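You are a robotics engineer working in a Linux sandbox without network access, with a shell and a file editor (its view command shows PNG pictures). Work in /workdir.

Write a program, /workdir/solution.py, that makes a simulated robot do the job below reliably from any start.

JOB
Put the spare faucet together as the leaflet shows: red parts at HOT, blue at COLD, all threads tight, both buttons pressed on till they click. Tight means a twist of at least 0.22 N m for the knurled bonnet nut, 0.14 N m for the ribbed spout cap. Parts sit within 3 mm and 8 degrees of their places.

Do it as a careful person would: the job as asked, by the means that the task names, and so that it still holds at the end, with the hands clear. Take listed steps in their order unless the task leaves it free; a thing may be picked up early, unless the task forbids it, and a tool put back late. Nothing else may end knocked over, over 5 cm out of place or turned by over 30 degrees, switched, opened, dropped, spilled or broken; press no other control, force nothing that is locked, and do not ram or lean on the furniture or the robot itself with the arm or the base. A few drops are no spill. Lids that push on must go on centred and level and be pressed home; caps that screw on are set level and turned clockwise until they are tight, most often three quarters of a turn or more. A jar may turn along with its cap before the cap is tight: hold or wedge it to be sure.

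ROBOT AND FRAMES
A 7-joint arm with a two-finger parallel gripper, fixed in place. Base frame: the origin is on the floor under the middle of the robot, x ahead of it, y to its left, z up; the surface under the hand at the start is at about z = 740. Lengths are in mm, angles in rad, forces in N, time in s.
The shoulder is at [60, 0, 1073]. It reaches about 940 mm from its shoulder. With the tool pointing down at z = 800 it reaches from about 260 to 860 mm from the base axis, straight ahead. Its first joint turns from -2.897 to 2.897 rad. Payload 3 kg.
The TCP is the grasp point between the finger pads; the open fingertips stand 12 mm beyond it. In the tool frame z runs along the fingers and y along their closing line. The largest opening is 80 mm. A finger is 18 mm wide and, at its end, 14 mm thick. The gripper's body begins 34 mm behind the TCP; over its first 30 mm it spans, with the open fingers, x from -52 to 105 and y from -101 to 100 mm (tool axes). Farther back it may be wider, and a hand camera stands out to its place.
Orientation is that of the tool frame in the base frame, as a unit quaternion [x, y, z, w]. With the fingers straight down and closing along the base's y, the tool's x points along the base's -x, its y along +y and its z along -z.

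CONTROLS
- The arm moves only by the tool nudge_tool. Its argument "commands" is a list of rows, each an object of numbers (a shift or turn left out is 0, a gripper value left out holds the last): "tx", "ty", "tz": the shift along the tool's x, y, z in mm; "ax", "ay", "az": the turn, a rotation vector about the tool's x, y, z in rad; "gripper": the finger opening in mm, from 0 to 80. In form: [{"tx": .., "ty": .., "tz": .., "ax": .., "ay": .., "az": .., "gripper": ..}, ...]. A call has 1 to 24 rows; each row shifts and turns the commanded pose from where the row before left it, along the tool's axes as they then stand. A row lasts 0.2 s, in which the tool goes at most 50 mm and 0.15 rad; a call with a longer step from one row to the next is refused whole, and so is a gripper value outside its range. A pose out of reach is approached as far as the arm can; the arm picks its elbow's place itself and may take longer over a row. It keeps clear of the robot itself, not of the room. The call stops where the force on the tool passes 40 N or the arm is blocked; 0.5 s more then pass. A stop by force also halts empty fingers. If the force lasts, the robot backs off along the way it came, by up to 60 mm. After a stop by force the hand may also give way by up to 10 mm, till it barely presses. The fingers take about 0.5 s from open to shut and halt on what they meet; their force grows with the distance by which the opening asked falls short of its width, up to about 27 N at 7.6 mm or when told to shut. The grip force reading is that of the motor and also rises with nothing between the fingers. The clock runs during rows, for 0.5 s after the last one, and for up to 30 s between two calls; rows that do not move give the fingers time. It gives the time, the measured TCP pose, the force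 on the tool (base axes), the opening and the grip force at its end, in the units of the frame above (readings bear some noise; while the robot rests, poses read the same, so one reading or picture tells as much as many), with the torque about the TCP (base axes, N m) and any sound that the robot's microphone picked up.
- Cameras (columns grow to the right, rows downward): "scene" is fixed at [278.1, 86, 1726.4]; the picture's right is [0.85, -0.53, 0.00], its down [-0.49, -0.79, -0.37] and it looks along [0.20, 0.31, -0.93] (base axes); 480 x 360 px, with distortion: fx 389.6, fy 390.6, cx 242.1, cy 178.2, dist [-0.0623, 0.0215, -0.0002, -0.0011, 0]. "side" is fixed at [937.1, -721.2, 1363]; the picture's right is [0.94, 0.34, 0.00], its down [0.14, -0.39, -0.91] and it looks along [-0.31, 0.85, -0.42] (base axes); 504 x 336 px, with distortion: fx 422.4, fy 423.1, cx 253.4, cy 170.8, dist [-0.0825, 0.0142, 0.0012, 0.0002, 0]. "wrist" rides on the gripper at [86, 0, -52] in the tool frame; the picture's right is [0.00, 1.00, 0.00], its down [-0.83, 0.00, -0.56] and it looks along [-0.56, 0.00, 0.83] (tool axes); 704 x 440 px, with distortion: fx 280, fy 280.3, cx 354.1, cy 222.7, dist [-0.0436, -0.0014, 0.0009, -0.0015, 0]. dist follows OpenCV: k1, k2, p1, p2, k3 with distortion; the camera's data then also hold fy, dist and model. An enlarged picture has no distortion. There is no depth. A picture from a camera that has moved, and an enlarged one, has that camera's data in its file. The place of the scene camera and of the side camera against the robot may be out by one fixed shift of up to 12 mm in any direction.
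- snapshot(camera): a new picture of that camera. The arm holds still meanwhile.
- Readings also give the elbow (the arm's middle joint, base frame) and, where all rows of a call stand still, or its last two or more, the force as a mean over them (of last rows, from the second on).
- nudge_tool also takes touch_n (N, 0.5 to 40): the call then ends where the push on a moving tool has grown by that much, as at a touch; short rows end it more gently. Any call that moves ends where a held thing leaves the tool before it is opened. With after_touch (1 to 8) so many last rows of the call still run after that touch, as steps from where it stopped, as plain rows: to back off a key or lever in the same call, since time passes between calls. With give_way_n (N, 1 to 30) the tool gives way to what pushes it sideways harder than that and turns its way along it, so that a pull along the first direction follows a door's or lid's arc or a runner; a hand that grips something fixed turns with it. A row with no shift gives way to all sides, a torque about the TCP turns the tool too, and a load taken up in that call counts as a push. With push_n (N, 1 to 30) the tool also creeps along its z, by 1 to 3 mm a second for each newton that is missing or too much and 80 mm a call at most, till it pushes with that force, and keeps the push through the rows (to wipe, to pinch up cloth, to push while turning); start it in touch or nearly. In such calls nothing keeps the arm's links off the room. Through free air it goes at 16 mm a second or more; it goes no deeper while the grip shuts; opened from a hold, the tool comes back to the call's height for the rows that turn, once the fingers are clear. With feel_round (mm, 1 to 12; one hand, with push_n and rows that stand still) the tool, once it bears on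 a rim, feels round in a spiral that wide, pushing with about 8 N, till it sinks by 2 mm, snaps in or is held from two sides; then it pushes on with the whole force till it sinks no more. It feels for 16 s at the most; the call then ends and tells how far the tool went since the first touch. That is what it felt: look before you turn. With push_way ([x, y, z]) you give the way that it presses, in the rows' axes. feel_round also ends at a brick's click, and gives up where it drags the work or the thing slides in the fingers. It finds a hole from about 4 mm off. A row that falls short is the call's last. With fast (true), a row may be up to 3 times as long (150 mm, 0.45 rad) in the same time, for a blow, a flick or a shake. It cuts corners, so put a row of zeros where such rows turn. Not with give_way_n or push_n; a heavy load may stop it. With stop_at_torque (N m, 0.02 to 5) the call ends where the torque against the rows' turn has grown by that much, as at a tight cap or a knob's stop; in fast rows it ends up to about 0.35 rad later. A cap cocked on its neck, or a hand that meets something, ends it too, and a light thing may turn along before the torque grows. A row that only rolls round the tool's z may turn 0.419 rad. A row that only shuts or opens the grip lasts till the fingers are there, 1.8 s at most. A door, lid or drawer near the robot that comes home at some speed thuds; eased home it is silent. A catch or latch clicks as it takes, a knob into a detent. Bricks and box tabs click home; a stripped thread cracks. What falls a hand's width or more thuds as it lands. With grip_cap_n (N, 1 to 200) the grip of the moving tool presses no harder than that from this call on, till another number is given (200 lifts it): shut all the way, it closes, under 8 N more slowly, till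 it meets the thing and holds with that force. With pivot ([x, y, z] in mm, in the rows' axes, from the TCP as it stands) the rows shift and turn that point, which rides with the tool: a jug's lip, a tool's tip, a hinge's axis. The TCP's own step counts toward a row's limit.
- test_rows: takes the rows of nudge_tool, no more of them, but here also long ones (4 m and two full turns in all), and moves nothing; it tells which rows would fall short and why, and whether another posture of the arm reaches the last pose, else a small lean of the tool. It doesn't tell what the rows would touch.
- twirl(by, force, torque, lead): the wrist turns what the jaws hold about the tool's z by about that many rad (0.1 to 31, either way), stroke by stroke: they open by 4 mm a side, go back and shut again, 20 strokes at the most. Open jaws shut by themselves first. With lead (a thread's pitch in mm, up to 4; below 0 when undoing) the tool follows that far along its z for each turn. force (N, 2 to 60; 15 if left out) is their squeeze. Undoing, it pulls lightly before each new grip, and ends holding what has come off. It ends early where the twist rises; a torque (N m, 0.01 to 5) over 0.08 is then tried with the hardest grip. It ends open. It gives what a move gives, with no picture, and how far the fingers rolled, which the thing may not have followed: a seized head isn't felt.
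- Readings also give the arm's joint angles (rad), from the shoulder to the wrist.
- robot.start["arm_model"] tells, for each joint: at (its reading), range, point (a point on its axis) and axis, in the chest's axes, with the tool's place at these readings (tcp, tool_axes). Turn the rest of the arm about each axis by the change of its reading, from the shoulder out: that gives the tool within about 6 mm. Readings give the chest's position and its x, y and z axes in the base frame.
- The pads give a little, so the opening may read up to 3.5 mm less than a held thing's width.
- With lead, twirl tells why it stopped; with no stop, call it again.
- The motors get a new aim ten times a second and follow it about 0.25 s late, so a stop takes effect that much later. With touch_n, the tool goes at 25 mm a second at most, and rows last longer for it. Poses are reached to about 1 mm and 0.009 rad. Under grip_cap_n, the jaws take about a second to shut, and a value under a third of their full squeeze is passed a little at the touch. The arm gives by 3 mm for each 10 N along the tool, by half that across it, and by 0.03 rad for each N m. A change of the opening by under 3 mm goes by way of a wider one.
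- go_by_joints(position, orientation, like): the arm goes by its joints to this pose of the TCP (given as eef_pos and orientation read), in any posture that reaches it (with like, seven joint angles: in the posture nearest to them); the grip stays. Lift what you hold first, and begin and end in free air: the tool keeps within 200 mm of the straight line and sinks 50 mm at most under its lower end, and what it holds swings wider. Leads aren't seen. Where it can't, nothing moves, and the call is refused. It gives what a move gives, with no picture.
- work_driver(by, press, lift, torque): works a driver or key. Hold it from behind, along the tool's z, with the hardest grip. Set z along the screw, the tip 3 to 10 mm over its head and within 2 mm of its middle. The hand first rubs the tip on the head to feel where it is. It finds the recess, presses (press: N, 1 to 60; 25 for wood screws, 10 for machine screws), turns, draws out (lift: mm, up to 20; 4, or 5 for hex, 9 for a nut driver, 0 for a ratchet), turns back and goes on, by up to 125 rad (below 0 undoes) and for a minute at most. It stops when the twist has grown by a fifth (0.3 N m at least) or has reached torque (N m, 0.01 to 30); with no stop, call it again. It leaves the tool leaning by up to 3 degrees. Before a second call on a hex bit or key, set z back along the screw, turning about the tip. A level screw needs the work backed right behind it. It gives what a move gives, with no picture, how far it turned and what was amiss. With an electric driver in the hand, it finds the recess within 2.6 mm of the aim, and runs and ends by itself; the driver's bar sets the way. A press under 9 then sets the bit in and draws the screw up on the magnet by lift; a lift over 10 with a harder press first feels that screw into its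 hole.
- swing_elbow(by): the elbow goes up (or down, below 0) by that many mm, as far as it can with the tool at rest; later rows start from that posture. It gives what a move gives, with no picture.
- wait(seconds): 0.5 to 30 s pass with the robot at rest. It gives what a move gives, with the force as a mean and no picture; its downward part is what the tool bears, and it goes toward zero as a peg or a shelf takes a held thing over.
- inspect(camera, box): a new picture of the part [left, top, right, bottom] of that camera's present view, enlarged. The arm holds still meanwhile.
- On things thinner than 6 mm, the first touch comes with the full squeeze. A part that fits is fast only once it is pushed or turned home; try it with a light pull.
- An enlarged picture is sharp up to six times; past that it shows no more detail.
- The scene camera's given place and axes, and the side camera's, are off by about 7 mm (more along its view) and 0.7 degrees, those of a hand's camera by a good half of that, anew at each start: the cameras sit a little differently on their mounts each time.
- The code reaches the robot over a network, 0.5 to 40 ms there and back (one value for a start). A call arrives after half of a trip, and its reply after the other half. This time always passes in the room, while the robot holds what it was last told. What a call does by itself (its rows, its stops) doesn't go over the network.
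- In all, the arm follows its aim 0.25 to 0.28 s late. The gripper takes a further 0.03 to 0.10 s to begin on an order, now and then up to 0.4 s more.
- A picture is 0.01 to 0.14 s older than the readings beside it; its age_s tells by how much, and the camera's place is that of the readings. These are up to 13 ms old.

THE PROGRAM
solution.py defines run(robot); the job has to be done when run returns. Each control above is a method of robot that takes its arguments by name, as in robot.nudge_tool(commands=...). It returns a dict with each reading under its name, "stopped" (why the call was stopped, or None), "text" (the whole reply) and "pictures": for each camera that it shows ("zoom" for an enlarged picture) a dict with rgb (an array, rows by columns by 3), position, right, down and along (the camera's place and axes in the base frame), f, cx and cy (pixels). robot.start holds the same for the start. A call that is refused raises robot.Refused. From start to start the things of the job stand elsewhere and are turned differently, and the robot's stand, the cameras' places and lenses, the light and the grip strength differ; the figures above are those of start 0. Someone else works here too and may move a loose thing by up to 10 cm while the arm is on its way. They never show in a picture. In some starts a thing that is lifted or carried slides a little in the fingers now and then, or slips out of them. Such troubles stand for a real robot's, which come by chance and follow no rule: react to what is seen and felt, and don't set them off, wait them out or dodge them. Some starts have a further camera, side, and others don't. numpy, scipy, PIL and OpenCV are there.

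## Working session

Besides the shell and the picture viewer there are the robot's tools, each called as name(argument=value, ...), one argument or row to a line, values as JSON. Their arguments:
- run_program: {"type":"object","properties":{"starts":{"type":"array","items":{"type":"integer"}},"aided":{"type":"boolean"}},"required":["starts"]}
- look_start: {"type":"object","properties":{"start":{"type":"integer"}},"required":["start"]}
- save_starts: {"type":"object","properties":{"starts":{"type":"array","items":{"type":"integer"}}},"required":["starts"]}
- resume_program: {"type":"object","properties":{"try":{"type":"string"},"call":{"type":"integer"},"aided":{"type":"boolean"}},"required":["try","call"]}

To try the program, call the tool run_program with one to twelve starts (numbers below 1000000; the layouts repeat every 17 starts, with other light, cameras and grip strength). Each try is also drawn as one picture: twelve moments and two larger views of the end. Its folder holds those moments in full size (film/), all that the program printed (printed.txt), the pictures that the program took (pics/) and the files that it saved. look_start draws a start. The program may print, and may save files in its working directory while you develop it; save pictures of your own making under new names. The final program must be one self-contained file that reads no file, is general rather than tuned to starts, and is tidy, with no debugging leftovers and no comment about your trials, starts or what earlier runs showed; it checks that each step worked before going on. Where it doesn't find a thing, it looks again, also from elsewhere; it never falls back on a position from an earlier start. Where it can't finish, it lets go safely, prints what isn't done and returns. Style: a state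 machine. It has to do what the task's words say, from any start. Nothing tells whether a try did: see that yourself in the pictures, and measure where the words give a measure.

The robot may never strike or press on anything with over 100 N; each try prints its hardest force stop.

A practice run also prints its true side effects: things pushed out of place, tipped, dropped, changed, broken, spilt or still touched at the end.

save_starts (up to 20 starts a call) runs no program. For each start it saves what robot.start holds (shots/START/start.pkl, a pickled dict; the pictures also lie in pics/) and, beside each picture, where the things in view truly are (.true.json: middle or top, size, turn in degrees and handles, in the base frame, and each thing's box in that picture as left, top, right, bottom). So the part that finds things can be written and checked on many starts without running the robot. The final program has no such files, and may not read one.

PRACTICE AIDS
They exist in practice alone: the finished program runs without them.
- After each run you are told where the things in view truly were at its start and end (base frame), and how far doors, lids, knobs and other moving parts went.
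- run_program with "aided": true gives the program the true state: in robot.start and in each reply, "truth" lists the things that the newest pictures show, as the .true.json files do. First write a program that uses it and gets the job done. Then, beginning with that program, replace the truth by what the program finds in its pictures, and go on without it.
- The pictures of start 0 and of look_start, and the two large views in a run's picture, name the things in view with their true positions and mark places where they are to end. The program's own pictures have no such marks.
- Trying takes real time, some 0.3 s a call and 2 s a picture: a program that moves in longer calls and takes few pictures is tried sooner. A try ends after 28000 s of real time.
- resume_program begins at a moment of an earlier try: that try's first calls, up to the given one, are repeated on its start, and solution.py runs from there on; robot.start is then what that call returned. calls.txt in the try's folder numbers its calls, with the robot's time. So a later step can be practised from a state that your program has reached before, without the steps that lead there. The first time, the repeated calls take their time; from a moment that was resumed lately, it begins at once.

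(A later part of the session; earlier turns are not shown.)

```bash
cd /workdir; cat src/30_view.py src/40_arm.py
```

```text
# ------------------------------------------------------------------ pictures

TABLE_GREEN, TABLE_YELLOW = 0.115, 0.02


def remap(image, pixels, how=cv2.INTER_LINEAR, outside=0):
    pixels = np.asarray(pixels, np.float32)
    grid = pixels.reshape(-1, pixels.shape[-2], 2)
    if not grid.size:
        return np.zeros(pixels.shape[:-1] + image.shape[2:], image.dtype)
    out = cv2.remap(image, grid, None, how, borderValue=outside)
    return out.reshape(pixels.shape[:-1] + image.shape[2:])


def hues(rgb):
    """Greenness, yellowness and brightness of each pixel; shade hardly changes the first two."""
    smooth = cv2.GaussianBlur(rgb.astype(np.float32), (0, 0), 0.9)
    red, green, blue = np.log(smooth + 4).transpose(2, 0, 1)
    return green - (red + blue) / 2, red - blue, smooth.max(2)


class Camera:
    """What is known of a camera beyond its own data: its mounting error and its colour cast."""

    def __init__(self):
        self.error = pose()
        self.cast = np.array([0.01, 0.05])

    def balance(self, rgb):
        green, yellow, bright = hues(rgb)
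        table = (green > 0.08) & (abs(yellow) < 0.35) & (bright > 50)
        if table.mean() > 0.05:
            self.cast = np.array([np.median(green[table]) - TABLE_GREEN,
                                  np.median(yellow[table]) - TABLE_YELLOW])


class View:
    """One picture, free of distortion, with its camera; screens are things known to block it."""

    def __init__(self, picture, camera):
        self.camera, self.tool, self.screens = camera, None, []
        self.rgb, self.focal = picture["rgb"], picture["f"]
        self.centre = np.array([picture["cx"], picture["cy"]])
        if np.any(picture.get("dist", 0)):
            ideal = np.array([[self.focal, 0, self.centre[0]], [0, self.focal, self.centre[1]], [0, 0, 1]])
            real = ideal.copy()
            real[1, 1] = picture["fy"]
            self.rgb = cv2.undistort(self.rgb, real, np.array(picture["dist"], float), None, ideal)
        axes = np.array([picture["right"], picture["down"], picture["along"]]).T
        self.told = pose(picture["position"], Rotation.from_matrix(axes).as_matrix())
        self.extent = np.array(self.rgb.shape[1::-1])
        self.ridge_maps = {}

    @property
    def frame(self):
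        return self.told @ self.camera.error

    @property
    def eye(self):
        return self.frame[:3, 3]

    def project(self, points):
        local = carry(inverse(self.frame), points)
        return self.centre + self.focal * local[..., :2] / np.maximum(local[..., 2:], 1e-3)

    def rays(self, pixels):
        flat = (np.asarray(pixels, float) - self.centre) / self.focal
        return unit(np.concatenate([flat, np.ones_like(flat[..., :1])], -1) @ self.frame[:3, :3].T)

    def on_level(self, pixels, z):
        rays = self.rays(pixels)
        return self.eye + rays * (z - self.eye[2]) / np.minimum(rays[..., 2:], -1e-3)

    def scale(self, point):
        """Pixels per mm at this point."""
        return self.focal / max(carry(inverse(self.frame), point)[2], 1.0)

    def shows(self, pixels, border=2.0):
        return np.all((pixels >= border) & (pixels <= self.extent - 1 - border), axis=-1)

    @cached_property
    def lab(self):
        return cv2.GaussianBlur(cv2.cvtColor(self.rgb.astype(np.float32) / 255, cv2.COLOR_RGB2Lab), (0, 0), 0.7)

    @cached_property
    def tints(self):
        green, yellow, bright = hues(self.rgb)
        green, yellow = green - self.camera.cast[0], yellow - self.camera.cast[1]
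        redder = yellow / 2 - green
        tints = np.full(green.shape, OTHER, np.uint8)
        grey = (abs(yellow) < 0.3) & (green > -0.08)
        table = grey & (green > 0.058 + 0.3 * np.maximum(yellow - 0.1, 0))
        usual = np.median(bright[table]) if table.mean() > 0.05 else 140.0
        tints[grey & (bright > 0.45 * usual)] = WHITE
        tints[table] = GREEN
        tints[(yellow > 0.4) & (redder > 0.08) & (redder < 0.55)] = WOOD
        tints[(yellow > 0.75) & (redder < 0.55) & (green > 0.14 + 0.06 * yellow)] = BRASS
        tints[(bright < (0.56 - 2 * np.clip(green, 0, 0.17)) * usual) & (abs(yellow) < 0.4)] = BLACK
        tints[(redder > 0.55) & (green < -0.22) & (yellow > 0.45)] = RED
        tints[(yellow < -0.5) & (redder < -0.12)] = BLUE
        for shape, frame in self.screens:
            tints[self.cover(shape, frame, 3)] = UNSEEN
        return tints

    def cover(self, shape, frame, margin):
        """The pixels that a shape covers, and those within margin (mm) of them."""
        mask = np.zeros(self.rgb.shape[:2], np.uint8)
        stroke = int(np.clip(2 * margin * self.scale(carry(frame, shape.middle)), 1, 40))
        for hull in shape.hulls:
            pixels = self.project(carry(frame, hull))
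            pixels = pixels[self.shows(pixels, -5000)]
            if len(pixels):
                corners = cv2.convexHull(pixels.astype(np.int32))
                cv2.fillConvexPoly(mask, corners, 1)
                cv2.polylines(mask, [corners], True, 1, stroke)
        return mask > 0

    def tints_at(self, points):
        return remap(self.tints, self.project(points), cv2.INTER_NEAREST, UNSEEN)

    def in_sight(self, points, things):
        """Which points are in the picture and behind none of the (shape, pose) pairs."""
        seen = self.shows(self.project(points))
        for shape, frame in [*things, *self.screens]:
            back = inverse(frame)
            seen[seen] = ~shape.hides(carry(back, points[seen]), carry(back, self.eye))
        return seen

    def outline(self, shape, frame, others=(), gap=1.5):
        """The visible edge points of a shape, their pixels and the normals in the picture."""
        points, tangents = shape.edges(carry(inverse(frame), self.eye), gap)
        points, tangents = carry(frame, points), tangents @ frame[:3, :3].T
        seen = self.in_sight(points, [(shape, frame), *others])
        points, tangents = points[seen], tangents[seen]
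        pixels = self.project(points)
        normals = unit(self.project(points + 0.1 * tangents) - pixels)[:, ::-1] * [1, -1]
        return points, pixels, normals

    def nearest_edges(self, pixels, normals, reach):
        """For each pixel the offset along its normal to a sharp edge, and how clear that is (0 to 1)."""
        steps = np.arange(-np.ceil(reach) - 4, np.ceil(reach) + 4.1, 0.5)
        lines = pixels[:, None] + steps[:, None] * normals[:, None]
        along = normals[:, None, ::-1] * [1, -1]
        profile = sum(remap(self.lab, np.clip(lines + k * along, 0, self.extent - 1)) for k in (-1.5, 0, 1.5)) / 3
        slope = np.linalg.norm(profile[:, 2:] - profile[:, :-2], axis=2)
        here, before, after = slope[:, 6:-6], slope[:, 5:-7], slope[:, 7:-5]
        rise = np.maximum(here - np.minimum(slope[:, :-12], slope[:, 12:]) - 0.3, 0)
        clear = rise / (rise + 0.7) * (here >= before) * (here > after)
        steps = steps[7:-7]
        best = np.arange(len(pixels)), (clear * np.exp(-(steps / reach) ** 2)).argmax(1)
        bend = np.minimum(before[best] - 2 * here[best] + after[best], -1e-6)
        return steps[best[1]] + np.clip(0.25 * (before[best] - after[best]) / bend, -0.5, 0.5), clear[best]

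    def ridges(self, shrink):
        """Edge maps for eight directions, of the picture made smaller by a whole factor."""
        if shrink not in self.ridge_maps:
            lab = cv2.blur(self.lab, (2 * (shrink // 2) + 1,) * 2)[::shrink, ::shrink]
            down, across = np.gradient(lab, axis=(0, 1))
            xx, xy, yy = ((a * b).sum(2) for a, b in ((across, across), (across, down), (down, down)))
            slopes = [np.sqrt(np.maximum(c * c * xx + 2 * c * s * xy + s * s * yy, 0))
                      for c, s, _ in (level(k * np.pi / 8).tolist() for k in range(8))]
            maps = []
            for k in range(8):
                excess = np.maximum(slopes[k] - 1.5 * slopes[k - 4] - 0.3, 0)
                edge = excess / (excess + 1.5)
                maps.append(cv2.GaussianBlur(edge, (0, 0), 0.6) - 0.6 * cv2.GaussianBlur(edge, (0, 0), 2.5))
            self.ridge_maps[shrink] = np.round(100 * np.array(maps)).astype(np.int8)
        return self.ridge_maps[shrink]


# ------------------------------------------------------------------- fitting

ON_TABLE = (5, 5, 0, 0, 0, 0.3)
LYING = (5, 5, 0.3, 0.01, 0.01, 0.3)
ANYHOW = (5, 5, 5, 0.2, 0.2, 0.2)
JUST_TAKEN = (0.15, 0.3, 0.1, 0.003, 0.006, 0.01)
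SLID = (0.3, 0.1, 1.0, 0.003, 0.05, 0.01)
SURE = 0.42


def matches(view, shape, frame, reach, others=()):
    """Edge points of a shape, the way that each should move, how far (mm), and how sure that is."""
    points, pixels, normals = view.outline(shape, frame, others)
    scale = view.scale(carry(frame, shape.middle))
    if not len(points):
        return points, points, np.zeros(0), np.zeros(0)
    reach = max(reach * scale, 1.3)
    offsets, clear = view.nearest_edges(pixels, normals, reach)
    rates = np.stack([((view.project(points + 0.1 * axis) - pixels) * normals).sum(1) / 0.1
                      for axis in np.eye(3)], 1)
    sure = clear / (1 + (2 * offsets / reach) ** 2) ** 2
    return points, unit(rates), offsets / np.linalg.norm(rates, axis=1), sure


def fit(views, shape, frame, slack, reach=2.0, others=(), axes=None, prior=None):
    """Moves a shape onto its edges. slack: how far it may shift along and turn about the
    axes of the pose axes (by default the world's, at its middle) from the pose prior."""
    prior = frame if prior is None else prior
    axes = pose(carry(prior, shape.middle)) if axes is None else axes
    slack, back = np.asarray(slack, float), inverse(axes)
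    first = back @ frame @ inverse(prior) @ axes
    change = np.r_[first[:3, 3], turn_of(first)] * (slack > 0)
    for shrink in (1, 0.8, 0.6, 0.45, 0.3, 0.2, 0):
        frame = axes @ pose(change[:3], change[3:]) @ back @ prior
        normal, pull = np.eye(6), -change / np.maximum(slack, 1e-9)
        for view in views:
            points, ways, misses, sure = matches(view, shape, frame, max(reach * shrink, 0.5), others)
            points, ways = carry(back, points) - change[:3], ways @ axes[:3, :3]
            rates = np.hstack([ways, np.cross(points, ways)]) * slack
            error = 0.2 + 0.5 / view.scale(carry(frame, shape.middle))
            normal += rates.T @ (rates * sure[:, None]) / error ** 2
            pull += rates.T @ (misses * sure) / error ** 2
        change = change + slack * np.linalg.solve(normal, pull)
    return axes @ pose(change[:3], change[3:]) @ back @ prior


def edge_share(view, shape, frame, others=()):
    """The share of a shape's edges that the picture bears out; None if it hardly shows them."""
    points, pixels, normals = view.outline(shape, frame, others)
    if len(points) < 15:
        return None
    allowed = 0.6 + 0.3 * view.scale(carry(frame, shape.middle))
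    offsets, clear = view.nearest_edges(pixels, normals, 1.3 * allowed)
    return float(np.mean(np.minimum(1.3 * clear, 1) / (1 + (offsets / allowed) ** 4)))


def tint_share(view, shape, frame, others=()):
    """The share of a shape's upper side that has the right tint; metal may mirror a dark wall."""
    points, normals, tints = shape.spots
    wanted = (normals @ frame[2, :3] > np.where(tints == WHITE, 0.8, 0.5)) & (tints != OTHER)
    points, tints = carry(frame, points[wanted]), tints[wanted]
    seen = view.in_sight(points, [(shape, frame), *others])
    if seen.sum() < 5:
        return 0.0
    shown, tints = view.tints_at(points[seen]), tints[seen]
    mirrors = (tints == WHITE) & np.isin(shown, (WOOD, BLACK)) | (tints == BRASS) & (shown == OTHER)
    return float(np.mean((shown == tints) + 0.6 * mirrors))


def likeness(views, shape, frame, others=()):
    """How well the pictures bear out a shape at this pose, from 0 to 1."""
    edges = [share for view in views for share in [edge_share(view, shape, frame, others)] if share is not None]
    if not edges:
        return 0.0
    return float(np.mean(edges) * min(1.0, 0.15 + max(tint_share(view, shape, frame, others) for view in views)))


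def sweep(view, shape, frame, shifts, others=()):
    """A quick edge score of the shape for each of many small shifts."""
    middle = carry(frame, shape.middle)
    shrink = max(1, round(view.scale(middle) / 1.5))
    points, pixels, normals = view.outline(shape, frame, others, gap=max(2.0, shape.size / 25))
    if len(pixels) < 10:
        return np.zeros(len(shifts))
    maps = view.ridges(shrink)
    kinds = np.round(np.arctan2(normals[:, 1], normals[:, 0]) * 8 / np.pi).astype(int) % 8
    moved = view.project(points + shifts[:, None])
    cells = np.round(np.clip(moved / shrink, 0, np.array(maps.shape[:0:-1]) - 1)).astype(int)
    return (maps[kinds, cells[..., 1], cells[..., 0]] * view.shows(moved)).mean(1)


def patch(radius, gap=1.0, ways=((1, 0, 0), (0, 1, 0))):
    """Shifts that fill a disc spanned by two directions."""
    steps = spaced(-radius, radius, gap)
    flat = np.stack(np.meshgrid(steps, steps), -1).reshape(-1, 2)
    return flat[np.linalg.norm(flat, axis=1) <= radius + 0.01] @ np.asarray(ways, float)


# ------------------------------------------------------------------- the arm

SHOULDER = np.array([60.0, 0.0, 1073.0])
FINGERS_DOWN = pose(turn=(0, np.pi, 0))
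CAMERA_TILT = 0.597
CAMERA_MOUNT = pose((86.3, 0, -51.5), (0, -CAMERA_TILT, 0)) @ spin(np.pi / 2)
TWIST_RANGE = (-1.9, 3.5)
STRETCH_RANGE = (243.0, 714.0)
PAD_MIDDLE, FINGERTIP = 3.2, 11.7


def tool_pose(at, yaw, pitch=0.0):
    """Fingers down, with the camera looking toward yaw; pitch leans the fingertips that way."""
    return pose(at) @ spin(yaw) @ pose(turn=(0, -pitch, 0)) @ FINGERS_DOWN


def bearing(point):
    return heading(np.asarray(point) - SHOULDER)


def attitude(tool):
    """A tool pose's lean (a rotation vector) and its yaw, unwound as the wrist would have it."""
    lean = swing(-UP, tool[:3, 2])
    yaw = heading(-(lean[:3, :3].T @ tool[:3, 0]))
    middle = bearing(tool[:3, 3]) + np.mean(TWIST_RANGE)
    return turn_of(lean), middle + wrap(yaw - middle)


def twist_of(tool):
    return attitude(tool)[1] - bearing(tool[:3, 3])


def glide(start, goal, step, turn):
    """Poses from start (left out) to goal, at most step mm and turn rad apart."""
    (lean0, yaw0), (lean1, yaw1) = attitude(start), attitude(goal)
    shift = goal[:3, 3] - start[:3, 3]
    count = max(np.linalg.norm(shift) / step, 1.1 * np.hypot(np.linalg.norm(lean1 - lean0), yaw1 - yaw0) / turn, 1)
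    return [pose(start[:3, 3] + k * shift, lean0 + k * (lean1 - lean0))
            @ spin(yaw0 + k * (yaw1 - yaw0)) @ FINGERS_DOWN
            for k in np.linspace(0, 1, int(np.ceil(count)) + 1)[1:]]


def wrist_of(tool):
    """Roughly the frame of the wrist's hinge: x away from the shoulder, y along the hinge."""
    up = -tool[:3, 2]
    top = tool[:3, 3] + 207 * up
    hinge = unit(np.cross(up, top - SHOULDER))
    out = np.cross(hinge, up)
    return pose(top - 88 * out, np.array([out, hinge, up]).T)


def in_reach(tool, slack=0):
    """Whether the arm can take a pose; slack (1 or -1) widens or narrows the limits a little."""
    stretch = np.linalg.norm(wrist_of(tool)[:3, 3] - SHOULDER)
    return (STRETCH_RANGE[0] - 8 * slack < stretch < STRETCH_RANGE[1] + min(4 * slack, 15 * slack)
            and TWIST_RANGE[0] - 0.15 * slack < twist_of(tool) < TWIST_RANGE[1] + 0.15 * slack)


def vantage(target, distance, yaw, slant, dip=-0.15):
    """The tool pose from which the camera sees a target at this slant from the vertical."""
    tool = tool_pose((0, 0, 0), yaw, slant - dip - CAMERA_TILT)
    eye = target + distance * (np.cos(slant) * UP - np.sin(slant) * level(yaw))
    return pose(eye - carry(tool, CAMERA_MOUNT[:3, 3])) @ tool


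def backed(tool, distance):
    return tool @ pose((0, 0, -distance))


@lru_cache(maxsize=None)
def finger_shapes(gap):
    inner = gap / 2
    return [Shape(Block((-8.8, 8.8), (side * inner, side * (inner + 13.5)), (-5.8, 7.5)),
                  Block((-5.0, 5.0), (side * inner, side * (inner + 13.5)), (7.5, FINGERTIP)),
                  Block((-9.5, 9.5), (side * (inner + 9), side * (inner + 20)), (-15, -5.8)),
                  Block((-10.5, 10.5), (side * (inner + 14), side * (inner + 26)), (-37, -15)))
            for side in (-1, 1)]


@lru_cache(maxsize=None)
def hand_points():
    """Points on the hand without its fingers: palm, the box behind it, camera and wrist."""
    pieces = [(Block((-21, 21), (-101, 101), (-62, -35.5)), 8),
              (Block((-30, 30), (-104, 102), (-110, -62)), 20),
              (Block((-52, -28), (-17, 17), (-88, -39)), 9),
              (Block((-14, 14), (-14, 14), (-25, 4), frame=CAMERA_MOUNT), 8),
              (pipe((90, 0, -65), (30, 0, -95), 8, OTHER), 12),
              (Block((-39, 39), (-90, 95), (-160, -110)), 30),
              (Drum(52, -300, -160), 25)]
    return np.concatenate([carry(piece.frame, piece.skin(gap)[0]) for piece, gap in pieces])


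FOREARM_POINTS = carry(swing(UP, (0, 1, 0)), Drum(52, -80, 128).skin(30)[0])


class Arm:
    """The robot's controls in terms of poses, and its hand camera."""

    def __init__(self, robot):
        self.robot, self.reply = robot, robot.start
        self.camera, self.lens = Camera(), robot.start["pictures"]["wrist"]
        self.aim = self.tool
        self.clicked = False

    @property
    def tool(self):
        return pose(self.reply["eef_pos"], Rotation.from_quat(self.reply["orientation"]).as_matrix())

    @property
    def gap(self):
        return self.reply["finger_gap"]

    @property
    def contortion(self):
        """How far the upper arm has rolled away from the posture with the elbow on top."""
        return abs(self.reply["joint angles"][2])

    def call(self, control, **arguments):
        """Runs a control that gives readings; returns why it was stopped, if it was."""
        self.reply = getattr(self.robot, control)(**arguments)
        self.clicked |= any(sound in str(self.reply.get("heard")) for sound in ("snap", "click"))
        return self.reply["stopped"]

    def nudge(self, rows, **options):
        """Runs any number of rows, and keeps track of the commanded pose."""
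        for first in range(0, len(rows), 24):
            batch = rows[first:first + 24]
            stopped = self.call("nudge_tool", commands=batch, **options)
            for row in batch:
                self.aim = self.aim @ pose([row.get(k, 0) for k in ("tx", "ty", "tz")],
                                           [row.get(k, 0) for k in ("ax", "ay", "az")])
            if stopped or "push_n" in options:
                self.aim = self.tool
            if stopped:
                return stopped
        return None

    def rows_to(self, goals, step, turn):
        rows, last = [], self.aim
        for goal in goals:
            for frame in glide(last, goal, step, turn):
                change = inverse(last) @ frame
                values = [*change[:3, 3], *turn_of(change)]
                rows.append(dict(zip(("tx", "ty", "tz", "ax", "ay", "az"), map(float, values))))
                last = frame
        return rows

    def move(self, *goals, step=45.0, gap=None, settle=0, **options):
        """Goes straight from goal to goal; returns why the move was stopped, if it was."""
        rows = self.rows_to(goals, step, 0.14)
        if gap is not None:
            rows[0]["gripper"] = float(min(gap, 80))
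        return self.nudge(rows + [{}] * settle, **options)

    def trim(self, goal, within=0.6):
        """Corrects the last of a move by the readings; returns why it was stopped, if it was."""
        for _ in range(3):
            miss = inverse(self.tool) @ goal
            if np.linalg.norm(miss[:3, 3] * [1, 1, 0.5]) < within and np.linalg.norm(turn_of(miss)) < 0.014:
                break
            drift = inverse(self.aim) @ self.tool
            share = 0.8 if np.linalg.norm(drift[:3, 3]) > 1.5 else 0.5
            self.aim = self.aim @ pose(share * drift[:3, 3], 0.5 * turn_of(drift))
            stopped = self.move(goal, step=5.0)
            if stopped:
                return stopped
        return None

    def grip(self, gap):
        return self.nudge([{"gripper": float(min(gap, 80))}])

    def view_of(self, picture):
        """The picture's axes are read more finely than the tool's, the tool's place more truly."""
        view = View(picture, self.camera)
        tool = pose(self.tool[:3, 3], (view.told @ inverse(CAMERA_MOUNT))[:3, :3])
        view.tool, view.told = tool, tool @ CAMERA_MOUNT
        view.screens = [(finger, tool) for finger in finger_shapes(round(self.gap))]
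        return view

    def snapshot(self):
        return self.view_of(self.robot.snapshot(camera="wrist")["pictures"]["wrist"])

    def look(self, point, radius):
        """An enlarged picture of what lies within radius of a point."""
        local = carry(inverse(self.tool @ CAMERA_MOUNT @ self.camera.error), point)
        extent = np.array(self.lens["rgb"].shape[1::-1])
        flat = local[:2] / max(local[2], 20.0)
        spot = (self.lens["f"] * flat * (1 + self.lens["dist"][0] * min(flat @ flat, 2.0))
                + [self.lens["cx"], self.lens["cy"]])
        half = self.lens["f"] * radius * np.sqrt(1 + flat[1] ** 2) / max(local[2], 20.0)
        half = np.clip(half / extent[1], 1 / 11, 1 / 2) * extent
        spot = np.clip(spot, half, extent - half)
        box = [int(round(v)) for v in (*(spot - half), *(spot + half))]
        return self.view_of(self.robot.inspect(camera="wrist", box=box)["pictures"]["zoom"])
```

```bash
cd /workdir; cat src/50_room.py src/60_find.py
```

```text
# ------------------------------------------------------------------ the room

TABLE = 740.0
FAR = 2000.0
WALL_GAP, RAIL_GAP, RAIL_HEIGHT = 19.0, 2.0, 105.0
LEAFLET_SLOPE, LEAFLET_LENGTH = 0.98, 330.0
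AMPLE = 10.0


def opened(mask, size):
    return cv2.morphologyEx(mask.astype(np.uint8), cv2.MORPH_OPEN, np.ones((size, size), np.uint8)) > 0


def blobs_of(mask, least=1):
    """The (row, column) lists of a mask's connected parts, the largest first."""
    _, labels, stats, _ = cv2.connectedComponentsWithStats(mask.astype(np.uint8))
    order = 1 + np.argsort(-stats[1:, cv2.CC_STAT_AREA])
    return [np.argwhere(labels == k) for k in order if stats[k, cv2.CC_STAT_AREA] >= least]


class Chart:
    """A plan of the table round the faucet, as some pictures and an earlier chart show it."""

    CELL, HALF = 3.0, 280

    def __init__(self, body, views, earlier=None):
        self.body, self.views = body, views
        steps = self.CELL * np.arange(-self.HALF, self.HALF + 1)
        self.grid = carry(body, lattice(steps, steps, [0])[:, :, 0])
        tints = np.array([view.tints_at(self.grid) for view in views])
        self.bare = np.any([opened(layer, 2) for layer in tints == GREEN], axis=0)
        self.pale = (tints == WHITE).any(0)
        if earlier:
            self.bare, self.pale = self.bare | earlier.bare, self.pale | earlier.pale
        self.pale &= ~self.bare
        top = self.place(blobs_of(opened(self.bare, 5))[0])
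        self.low, self.high = top.min(0), top.max(0)

    def place(self, cells):
        return (np.asarray(cells, float) - self.HALF) * self.CELL

    def spans(self, points):
        """Which of the points are over the table."""
        local = carry(inverse(self.body), points)[..., :2]
        return np.all((local > self.low) & (local < self.high), axis=-1)

    def walls(self):
        """All beyond the table counts as a wall with a rail on it, except on the robot's side."""
        span = (-FAR, FAR)
        return [(Shape(Block(xs, ys, (bottom, FAR))), self.body)
                for gap, bottom in ((WALL_GAP, -FAR), (RAIL_GAP, RAIL_HEIGHT))
                for xs, ys in (((self.high[0] + gap, FAR), span),
                               (span, (self.high[1] + gap, FAR)),
                               (span, (-FAR, self.low[1] - gap)))]

    def leaflets(self):
        """Leaflets behind the faucet, known by a long straight foot with table before it and paper beyond."""
        feet = []
        for angle in np.radians(np.arange(-35, 35.1, 1.0)):
            turn = cv2.getRotationMatrix2D((self.HALF, self.HALF), -np.degrees(angle), 1)
            bare, pale = (cv2.warpAffine(layer.astype(np.float32), turn, layer.shape)
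                          for layer in (self.bare, self.pale))
            sheet = np.roll(cv2.blur(pale, (15, 21)), -11, 0) > 0.6
            length = (np.roll(bare, 1, 0) * np.roll(pale, -1, 0) * sheet).sum(1) * self.CELL
            for row in np.flatnonzero(length > 130):
                paper = cv2.blur(pale[row + 1:row + 4].mean(0, keepdims=True), (5, 1)) > 0.4
                run = blobs_of(paper)[0][:, 1]
                feet.append((length[row], angle, self.place(row), self.place([run.min(), run.max()])))
        found = []
        for _, angle, ahead, ends in sorted(feet, key=lambda foot: -foot[0]):
            foot = self.body @ spin(angle) @ pose((ahead, 0, 0))
            middle = carry(foot, (0, ends.mean(), 0))
            if ahead > 60 and ends[1] - ends[0] > 170 and distance_to(found, middle[None]) > 40:
                slope = pose(turn=(0, -LEAFLET_SLOPE, 0))
                sheet = Block((0, LEAFLET_LENGTH), ends, (-6, 0), frame=slope)
                prop = Block((LEAFLET_LENGTH - 6, LEAFLET_LENGTH), ends, (-300, 0), frame=slope)
                found.append((Shape(sheet, prop), foot))
        return found

    def clutter(self, known):
        """Boxes round whatever covers the table and is none of the known things."""
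        strange = np.zeros_like(self.bare)
        for view in self.views:
            odd = view.tints != UNSEEN
            for shape, frame in known:
                odd &= ~view.cover(shape, frame, 4)
            strange |= remap(odd.astype(np.uint8), view.project(self.grid), cv2.INTER_NEAREST) > 0
        cells = self.place(np.indices(strange.shape).transpose(1, 2, 0))
        strange &= ~self.bare & np.all((cells > self.low + 10) & (cells < self.high - 10), axis=2)
        boxes = []
        for blob in blobs_of(opened(strange, 3)):
            middle, sides, angle = cv2.minAreaRect(self.place(blob).astype(np.float32))
            if max(sides) < 300:
                xs, ys = ((-side / 2 - 2, side / 2 + 2) for side in sides)
                box = Shape(Block(xs, ys, (0, np.clip(1.2 * min(sides), 35, 75))))
                boxes.append((box, self.body @ pose((*middle, 0)) @ spin(np.radians(angle))))
        return boxes


def distance_to(things, points, limit=50.0):
    """The least distance, up to a limit, from the points to any of the (shape, pose) pairs."""
    for shape, frame in things:
        near = points[np.linalg.norm(points - carry(frame, shape.middle), axis=1) < shape.size + limit]
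        if len(near):
            limit = min(limit, shape.distance(carry(inverse(frame), near)).min())
    return limit


def best_of(options, *clearances):
    """Of (cost, choice) pairs, the choice whose least clearance less its cost is best; None if none is clear."""
    best, top = None, -np.inf
    for cost, choice in sorted(options, key=lambda option: option[0]):
        spare = AMPLE
        for clearance in clearances:
            if spare > max(top + cost, 0):
                spare = min(spare, clearance(choice))
        if spare > max(top + cost, 0):
            best, top = choice, spare - cost
    return best


class Room:
    """What the arm has to keep clear of, as lists of (shape, pose) pairs."""

    def __init__(self):
        self.furniture, self.clutter = [], []

    def clearance(self, tools, gap, things, load=NO_POINTS, least=0):
        """The room to spare round the hand, and round a load (points in its frame), at these poses."""
        fingers = np.concatenate([load, *(finger.skin for finger in finger_shapes(round(gap)))])
        spare = AMPLE
        for tool in tools:
            tips, hand = carry(tool, fingers), carry(tool, hand_points())
            if tips[len(load):, 2].min() < TABLE + 1 or hand[:, 2].min() < TABLE + 3:
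                return -np.inf
            arm = np.concatenate([tips, hand, carry(wrist_of(tool), FOREARM_POINTS)])
            hand = hand[hand[:, 2] < TABLE + 150]
            spare = min(spare, (distance_to(self.furniture, arm) - 2) / 3,
                        distance_to(things, tips, 12) - 1, distance_to(things, hand, 14) - 3,
                        max(distance_to(self.clutter, np.concatenate([tips, hand]), AMPLE), 0.1))
            if spare <= least:
                break
        return spare


# ------------------------------------------------------------ finding things

def spot_body(view):
    """The likeliest pose of the faucet in a wide picture: a pale deck on wood on the table; and a score."""
    steps = np.arange(-900, 901, 5.0)
    grid = lattice(steps, steps, [TABLE + 38])[:, :, 0]
    tints = view.tints_at(grid)
    layers = [np.isin(tints, kinds).astype(np.float32) for kinds in ((WHITE, BRASS), (WOOD, BRASS), (GREEN,))]
    near = lattice(*[np.arange(-180, 181, 5.0)] * 2, [0])[:, :, 0]
    best, top = None, 0.0
    for yaw in np.arange(0, np.pi, np.pi / 48):
        across, along, _ = abs(carry(spin(-yaw), near)).transpose(2, 0, 1)
        out = np.maximum(across - 42, along - 135)
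        zones = (across < 22) & (along < 120), (out < 0) & (across > 27), (out > 12) & (out < 28)
        score = np.prod([cv2.filter2D(layer, -1, zone / zone.sum(), borderType=cv2.BORDER_CONSTANT)
                         for layer, zone in zip(layers, zones)], axis=0)
        if score.max() > top:
            at = grid.reshape(-1, 3)[score.argmax()] - 38 * UP
            best, top = pose(at) @ spin(bearing(at) + wrap(yaw - bearing(at), np.pi)), float(score.max())
    return best, top


def dots_in(view, tint):
    """The places of round spots of this tint that are as large as the HOT and COLD dots."""
    places = []
    for blob in blobs_of(opened(view.tints == tint, 2), 20):
        points = view.on_level(blob[:, ::-1], TABLE + DOT_HEIGHT)
        spread = 2 * np.sqrt(abs(np.linalg.eigvalsh(np.cov(points[:, :2].T))))
        if 4.0 < spread[0] and spread[1] < 8.5:
            places.append(points.mean(0))
    return places


def body_by_dots(view, rough):
    """The faucet's pose from its two dots, and the side (1 or -1 along its y) that is HOT."""
    best, least = (None, 0), 70.0
    for red in dots_in(view, RED):
        for blue in dots_in(view, BLUE):
            hot = 1 if (red - blue) @ rough[:3, 1] > 0 else -1
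            body = (pose((red + blue) / 2) @ spin(heading(hot * (red - blue)) - np.pi / 2)
                    @ pose((DOT_AHEAD, 0, -DOT_HEIGHT)))
            miss = (0.5 * np.linalg.norm(body[:3, 3] - rough[:3, 3]) + 60 * (1 - tint_share(view, BODY, body))
                    + 3 * abs(np.linalg.norm(red - blue) - 2 * VALVE_SPAN))
            if miss < least:
                best, least = (body, hot), miss
    return best


def calibrate(views, body, hot):
    """Sets the hand camera's mounting error from close pictures of the faucet; returns the faucet's pose."""
    camera = views[0].camera
    slack = np.array([4, 4, 4, 0.01, 0.01, 0.01, 20, 20, 0.7, 0.05])

    def apply(x):
        x = x * slack
        camera.error = pose(x[:3], x[3:6])
        return pose((*(body[:2, 3] + x[6:8]), TABLE + x[8]), body[:3, :3]) @ spin(x[9])

    def misses(x, marks, error):
        frame = apply(x)
        return np.concatenate([x, *(((view.project(carry(frame, points)) - pixels) * ways).sum(1) / error
                                    for view, points, pixels, ways in marks)])

    x, marks = np.zeros(10), []
    for view in views:
        for tint, side in ((RED, hot), (BLUE, -hot)):
            dot = np.array([-DOT_AHEAD, side * VALVE_SPAN, DOT_HEIGHT])
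            marks += [(view, [dot, dot], view.project(place), np.eye(2) / view.scale(place))
                      for place in dots_in(view, tint) if np.linalg.norm(place - carry(body, dot)) < 25]
    x = least_squares(misses, x, args=(marks, 0.3), loss="soft_l1").x
    for reach in (1.5, 0.8, 0.5):
        frame, marks = apply(x), []
        for view in views:
            points, pixels, normals = view.outline(BODY, frame)
            if len(points):
                scale = view.scale(points.mean(0))
                offsets, clear = view.nearest_edges(pixels, normals, max(reach * scale, 1.3))
                marks.append((view, carry(inverse(frame), points), pixels + offsets[:, None] * normals,
                              normals * clear[:, None] / scale))
        x = least_squares(misses, x, args=(marks, 0.3), loss="cauchy", f_scale=0.6).x
    return apply(x)


@dataclass(eq=False)
class Part:
    """A part that was seen: where it is, and how well the pictures bore that out."""
    kind: Kind
    frame: np.ndarray
    score: float = 1.0

    @property
    def thing(self):
        return self.kind.shape, self.frame

    @property
    def middle(self):
        return carry(self.frame, self.kind.shape.middle)

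    @property
    def tilt(self):
        return angle_between(self.frame[:3, :3] @ self.kind.up, UP)

    def stands(self, floor):
        return self.tilt < 0.05 and abs(self.frame[2, 3] - floor) < 1

    def near(self, other):
        return np.linalg.norm(self.middle - other.middle) < 11

    def gap_to(self, other):
        return distance_to([other.thing], carry(self.frame, self.kind.shape.skin))


def swept(views, kind, frame, shifts, others=()):
    """The part at the one of these shifts where its edges match best."""
    scores = sum(sweep(view, kind.shape, frame, shifts, others) for view in views)
    return Part(kind, pose(shifts[scores.argmax()]) @ frame, scores.max())


def quarter_turn(views, shape, frame, others):
    """A shape with fourfold symmetry, turned about its axis to where its edges match best."""
    frames = [fit(views, shape, frame @ spin(angle), (0.7, 0.7, 0, 0, 0, 0.2), 1.0, others, axes=frame)
              for angle in np.arange(8) * np.pi / 16]
    return max(frames, key=lambda at: sum(edge_share(view, shape, at, others) or 0 for view in views))


def refined(views, kind, frame, slack, others):
    """The part that the pictures show close to this pose."""
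    frame = fit(views, kind.shape, frame, slack, 1.5, others)
    if kind is ACRYLIC_KNOB and likeness(views, KNOB, frame, others) > 0.3:
        frame = quarter_turn(views, KNOB, frame, others)
    return Part(kind, frame, likeness(views, kind.shape, frame, others))


def laid(shape, turn, place):
    """The pose of a shape that has this turn and lies on a level with its middle over a place."""
    offset = carry(turn, shape.middle) * [1, 1, 0] + UP * carry(turn, shape.hull)[:, 2].min()
    return pose(place - offset) @ turn


def showing(views, shape, frame, most=3):
    """The views that show a shape best."""
    def merit(view):
        share = view.in_sight(carry(frame, shape.hull[::7]), []).mean()
        return share ** 3 * view.scale(frame[:3, 3]) * unit(view.eye - frame[:3, 3])[2]
    merits = np.array([merit(view) for view in views])
    return [views[k] for k in np.argsort(-merits)[:most] if merits[k] > max(0.3 * merits.max(), 0.2)]


def unexplained(view, tint, known):
    mask = view.tints == tint
    for shape, frame in known:
        mask &= ~view.cover(shape, frame, 0)
    return opened(mask, 2)


def perches(view, mask, kind, chart, known):
    """Places on the table, or on the flat top of a known thing, from which a part could reach into a mask."""
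    floor = chart.body[2, 3]
    stride = max(1, round(2 * view.scale(view.on_level(view.extent / 2, floor))))
    near = cv2.dilate(mask[::stride, ::stride], np.ones((int(kind.shape.size) | 1,) * 2, np.uint8))
    pixels, groups = np.argwhere(near)[:, ::-1] * stride, []
    for height in LEVELS:
        places = view.on_level(pixels, floor + height + kind.shape.size) - kind.shape.size * UP
        clear = np.min([shape.distance(carry(inverse(frame), places + 4 * UP)) for shape, frame in known], axis=0)
        groups.append(places[chart.spans(places) & (clear > 3) & ((clear < 5) | (height == 0))])
    return np.concatenate(groups)[:30000]


def seeds(view, kind, turns, chart, known):
    """Poses with one of these turns at which a part would have its own tint, grouped by place."""
    mask = unexplained(view, kind.tint, known).astype(np.uint8)
    places = perches(view, mask, kind, chart, known)
    frames = [laid(kind.shape, turn, np.zeros(3)) for turn in turns]
    points, normals, tints = kind.shape.spots
    shares = np.zeros((len(turns), len(places) + 1))
    for share, frame in zip(shares, frames if len(places) else ()):
        tops = points[(normals @ frame[2, :3] > 0.6) & (tints == kind.tint)]
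        tops = carry(frame, tops[np.linspace(0, len(tops) - 1, 30).astype(int)])
        share[:-1] = remap(mask, view.project(places[:, None] + tops), cv2.INTER_NEAREST).mean(1)
    groups = []
    while len(groups) < (25 if len(turns) == 1 else 8) and shares.max() > 0.4:
        away = np.linalg.norm(places - places[shares.max(0).argmax()], axis=1)
        near = np.flatnonzero(away < 8)
        groups.append([pose(places[near[share[near].argmax()]]) @ frame
                       for share, frame in zip(shares, frames) if share[near].max() > 0.7 * shares.max()])
        shares[:, np.flatnonzero(away < 14)] = 0
    return groups


def find_round(views, kind, chart, known, fallen=False):
    """All that looks like a part of this round kind, standing or else fallen."""
    turns = [spin(yaw) @ pose(turn=(0, tilt, 0)) for tilt in (kind.tilts[1:] if fallen else [0.0])
             for yaw in (np.arange(24) * np.pi / 12 if np.sin(tilt) > 0.1 else [0.0])]
    shifts, leads = patch(9.0, 0.9), []
    for view in views:
        for frames in seeds(view, kind, turns, chart, known):
            others = [thing for thing in known if distance_to([thing], frames[0][None, :3, 3]) < 45]
            tries = [swept([view], kind, frame, shifts, others) for frame in frames]
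            leads += sorted(tries, key=lambda part: -part.score)[:3]
    parts = []
    for lead in sorted(leads, key=lambda part: -part.score)[:18] if fallen else apart(leads, 5.0)[:8]:
        near = showing(views, kind.shape, lead.frame)
        parts.append(refined(near, kind, lead.frame, LYING if fallen else ON_TABLE, known))
    return parts


def apart(parts, distance):
    """The parts, best first, without those that lie within a distance of a better one."""
    kept = []
    for part in sorted(parts, key=lambda part: -part.score):
        if all(np.linalg.norm(part.middle - other.middle) > distance for other in kept):
            kept.append(part)
    return kept


def streaks(view, floor, known):
    """The two ends (at about the tube's height) of each long, narrow, pale streak in a picture."""
    scale = view.scale(view.on_level(view.extent / 2, floor + 25))
    depth = cv2.distanceTransform(unexplained(view, WHITE, known).astype(np.uint8), cv2.DIST_L2, 5) / scale
    ridge = (depth > 4) & (depth < 11.5) & (depth > cv2.dilate(depth, np.ones((5, 5), np.uint8)) - 0.9 / scale)
    lines = cv2.HoughLinesP(ridge.astype(np.uint8), 1, np.pi / 360, int(50 * scale), None, 70 * scale, 8 * scale)
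    found = []
    for line in () if lines is None else lines:
        start, end = view.on_level(line.reshape(2, 2), floor + 25)
        points = view.on_level(np.argwhere(ridge)[:, ::-1], floor + 25) - (start + end) / 2
        points = points[(np.linalg.norm(np.cross(points, unit(end - start)), axis=1) < 3)
                        & (np.linalg.norm(points, axis=1) < 75)] + (start + end) / 2
        way = np.linalg.svd(points - points.mean(0), full_matrices=False)[2][0]
        if all(np.linalg.norm(points.mean(0) - other) > 25 for other, _ in found):
            found.append((points.mean(0), way))
    return found


def find_spout(views, floor, known):
    """All that looks like the spout, however it lies: its tube is tried along each pale streak."""
    tube = inverse(pose((TUBE_START + TUBE_END) / 2) @ swing((1, 0, 0), TUBE_END - TUBE_START))
    leads = []
    for view in views:
        for middle, way in streaks(view, floor, known)[:3]:
            ray = unit(view.eye - middle)
            shifts = lattice(np.arange(-24, 25, 1.5), [-1.2, 0, 1.2], np.arange(-12, 33, 6)).reshape(-1, 3)
            shifts = shifts @ np.array([way, unit(np.cross(ray, way)), ray / ray[2]])
            tries = []
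            for sign, rise, roll in lattice((-1, 1), (-0.05, 0.12, 0.32), (0, -0.4, 0.4, -1.57, 1.57)).reshape(-1, 3):
                along = unit(sign * way + rise * ray / ray[2])
                frame = (pose(middle) @ spin(heading(along)) @ pose(turn=(0, -np.arcsin(along[2]), 0))
                         @ pose(turn=(roll, 0, 0)) @ tube)
                tries.append(swept([view], SWING_SPOUT, frame, shifts))
            for part in sorted(tries, key=lambda part: -part.score)[:2]:
                frame = fit([view], SPOUT, part.frame, ANYHOW, 3.0, known)
                leads.append((likeness([view], SPOUT, frame, known), view, frame))
    parts = []
    for _, view, frame in sorted(leads, key=lambda lead: -lead[0])[:4]:
        near = showing(views, SPOUT, frame, 4) or [view]
        middle = frame @ inverse(tube)
        way, ray = middle[:3, 0], unit(view.eye - middle[:3, 3])
        across = unit(np.cross(ray, way))
        shifts = lattice(np.arange(-3, 4, 1.5), [-1, 0, 1], np.arange(-21, 22, 1.5)).reshape(-1, 3) @ [way, across, ray]
        tries = []
        for rise in np.arange(-0.2, 0.21, 0.04):
            tries.append(swept(near, SWING_SPOUT, turned(frame, middle[:3, 3], rise * across), shifts))
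        standing = turned(frame, middle[:3, 3], turn_of(swing(frame[:3, :3] @ SWING_SPOUT.up, UP)))
        standing = pose(ray / ray[2] * (floor - carry(standing, SPOUT.hull)[:, 2].min())) @ standing
        for frame in (max(tries, key=lambda part: part.score).frame, fit(near, SPOUT, standing, LYING, 4.0, known)):
            frame = fit(near, SPOUT, fit(near, SPOUT, frame, ANYHOW, 3.0, known), ANYHOW, 1.5, known)
            sunk = floor - carry(frame, SPOUT.hull)[:, 2].min()
            parts.append(Part(SWING_SPOUT, frame, likeness(near, SPOUT, frame, known) - 0.02 * max(sunk - 2, 0)))
    return parts


def find_again(views, part, floor, others):
    """A part as close pictures show it near its last place."""
    kind = part.kind
    if not views:
        return Part(kind, part.frame, 0.0)
    frame, parts = swept(views, kind, part.frame, patch(9.0, 0.7), others).frame, []
    for slack in (ON_TABLE, ANYHOW)[:len(views)]:
        parts.append(refined(views, kind, fit(views, kind.shape, frame, slack, 2.0, others), slack, others))
        frame = parts[-1].frame
    return parts[0] if part.stands(floor) and parts[0].score > parts[-1].score - 0.1 else parts[-1]


def find_in_hand(view, kind, frame, others):
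    """The pose of a held part that should be at this pose, but may have slid or swung between the pads."""
    pads = backed(view.tool, -PAD_MIDDLE)
    shifts = patch(9.0, 0.7, pads[:3, [0, 2]].T)
    tries = [swept([view], kind, turned(frame, pads[:3, 3], angle * pads[:3, 1]), shifts, others)
             for angle in np.arange(-0.48, 0.5, 0.08)]
    starts = [frame, *(part.frame for part in sorted(tries, key=lambda part: -part.score)[:2])]
    fits = [fit([view], kind.shape, start, SLID, 1.5, others, axes=pads, prior=frame) for start in starts]
    shares = [edge_share(view, kind.shape, at, others) or 0.0 for at in (frame, *fits)]
    shares[0] += 0.1
    if max(shares) < 0.3:
        raise Trouble(f"the {kind.name} cannot be made out between the fingers")
    return (frame, *fits)[np.argmax(shares)]


def find_on_post(views, kind, home, others):
    """A part on its post, at the height at which the pictures bear it out best."""
    if not views:
        return Part(kind, home, 0.0)
    parts = []
    for low in np.arange(-1, kind.meets - kind.home + 3, 8):
        frame = swept(views, kind, home, np.arange(low, low + 8, 0.5)[:, None] * UP, others).frame
        slack = (0.15, 0.15, 3, 0, 0, 0.05 * (kind.ways < 24))
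        frame = fit(views, kind.shape, frame, slack, 1.2, others, axes=pose(frame[:3, 3]))
        parts.append(Part(kind, frame, likeness(views, kind.shape, frame, others)))
    return max(parts, key=lambda part: part.score)


def find_swung(view, home, others):
    """The pose of the spout on its post, wherever it has swung."""
    frame = max((home @ spin(angle) for angle in np.arange(-2.5, 2.5, 0.012)),
                key=lambda at: tint_share(view, SPOUT, at) * sweep(view, SPOUT, at, patch(1.0)).max())
    return fit([view], SPOUT, frame, (0.1, 0.1, 0.1, 0, 0, 0.05), 1.5, others, axes=pose(frame[:3, 3]))


def find_rest(views, floor, known):
    """The wooden spout rest as a list of one (shape, pose) pair, or of none."""
    found, top = [], 0.3
    for view in views:
        wood = unexplained(view, WOOD, known).astype(np.uint8)
        for blob in blobs_of(cv2.morphologyEx(opened(wood, 4) * wood, cv2.MORPH_CLOSE, np.ones((35, 35))), 1500)[:3]:
            points = view.on_level(blob[::5, ::-1], floor + 9)
            spread, ways = np.linalg.eigh(np.cov(points[:, :2].T))
            if not (9 ** 2 < spread[0] < 16 ** 2 and 22 ** 2 < spread[1] < 65 ** 2):
                continue
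            for yaw in heading(ways[:, 0]) + np.array([0, np.pi]):
                frame = pose(points.mean(0) - 9 * UP) @ spin(yaw)
                shifts = carry(spin(yaw), lattice(np.arange(-5, 6), np.arange(-60, 61), [0]).reshape(-1, 3))
                frame = pose(shifts[sweep(view, SPOUT_REST, frame, shifts).argmax()]) @ frame
                frame = fit([view], SPOUT_REST, frame, (5, 5, 0, 0, 0, 0.1), 4.0)
                score = likeness(showing(views, SPOUT_REST, frame), SPOUT_REST, frame)
                if score > top:
                    found, top = [(SPOUT_REST, frame)], score
    return found
```

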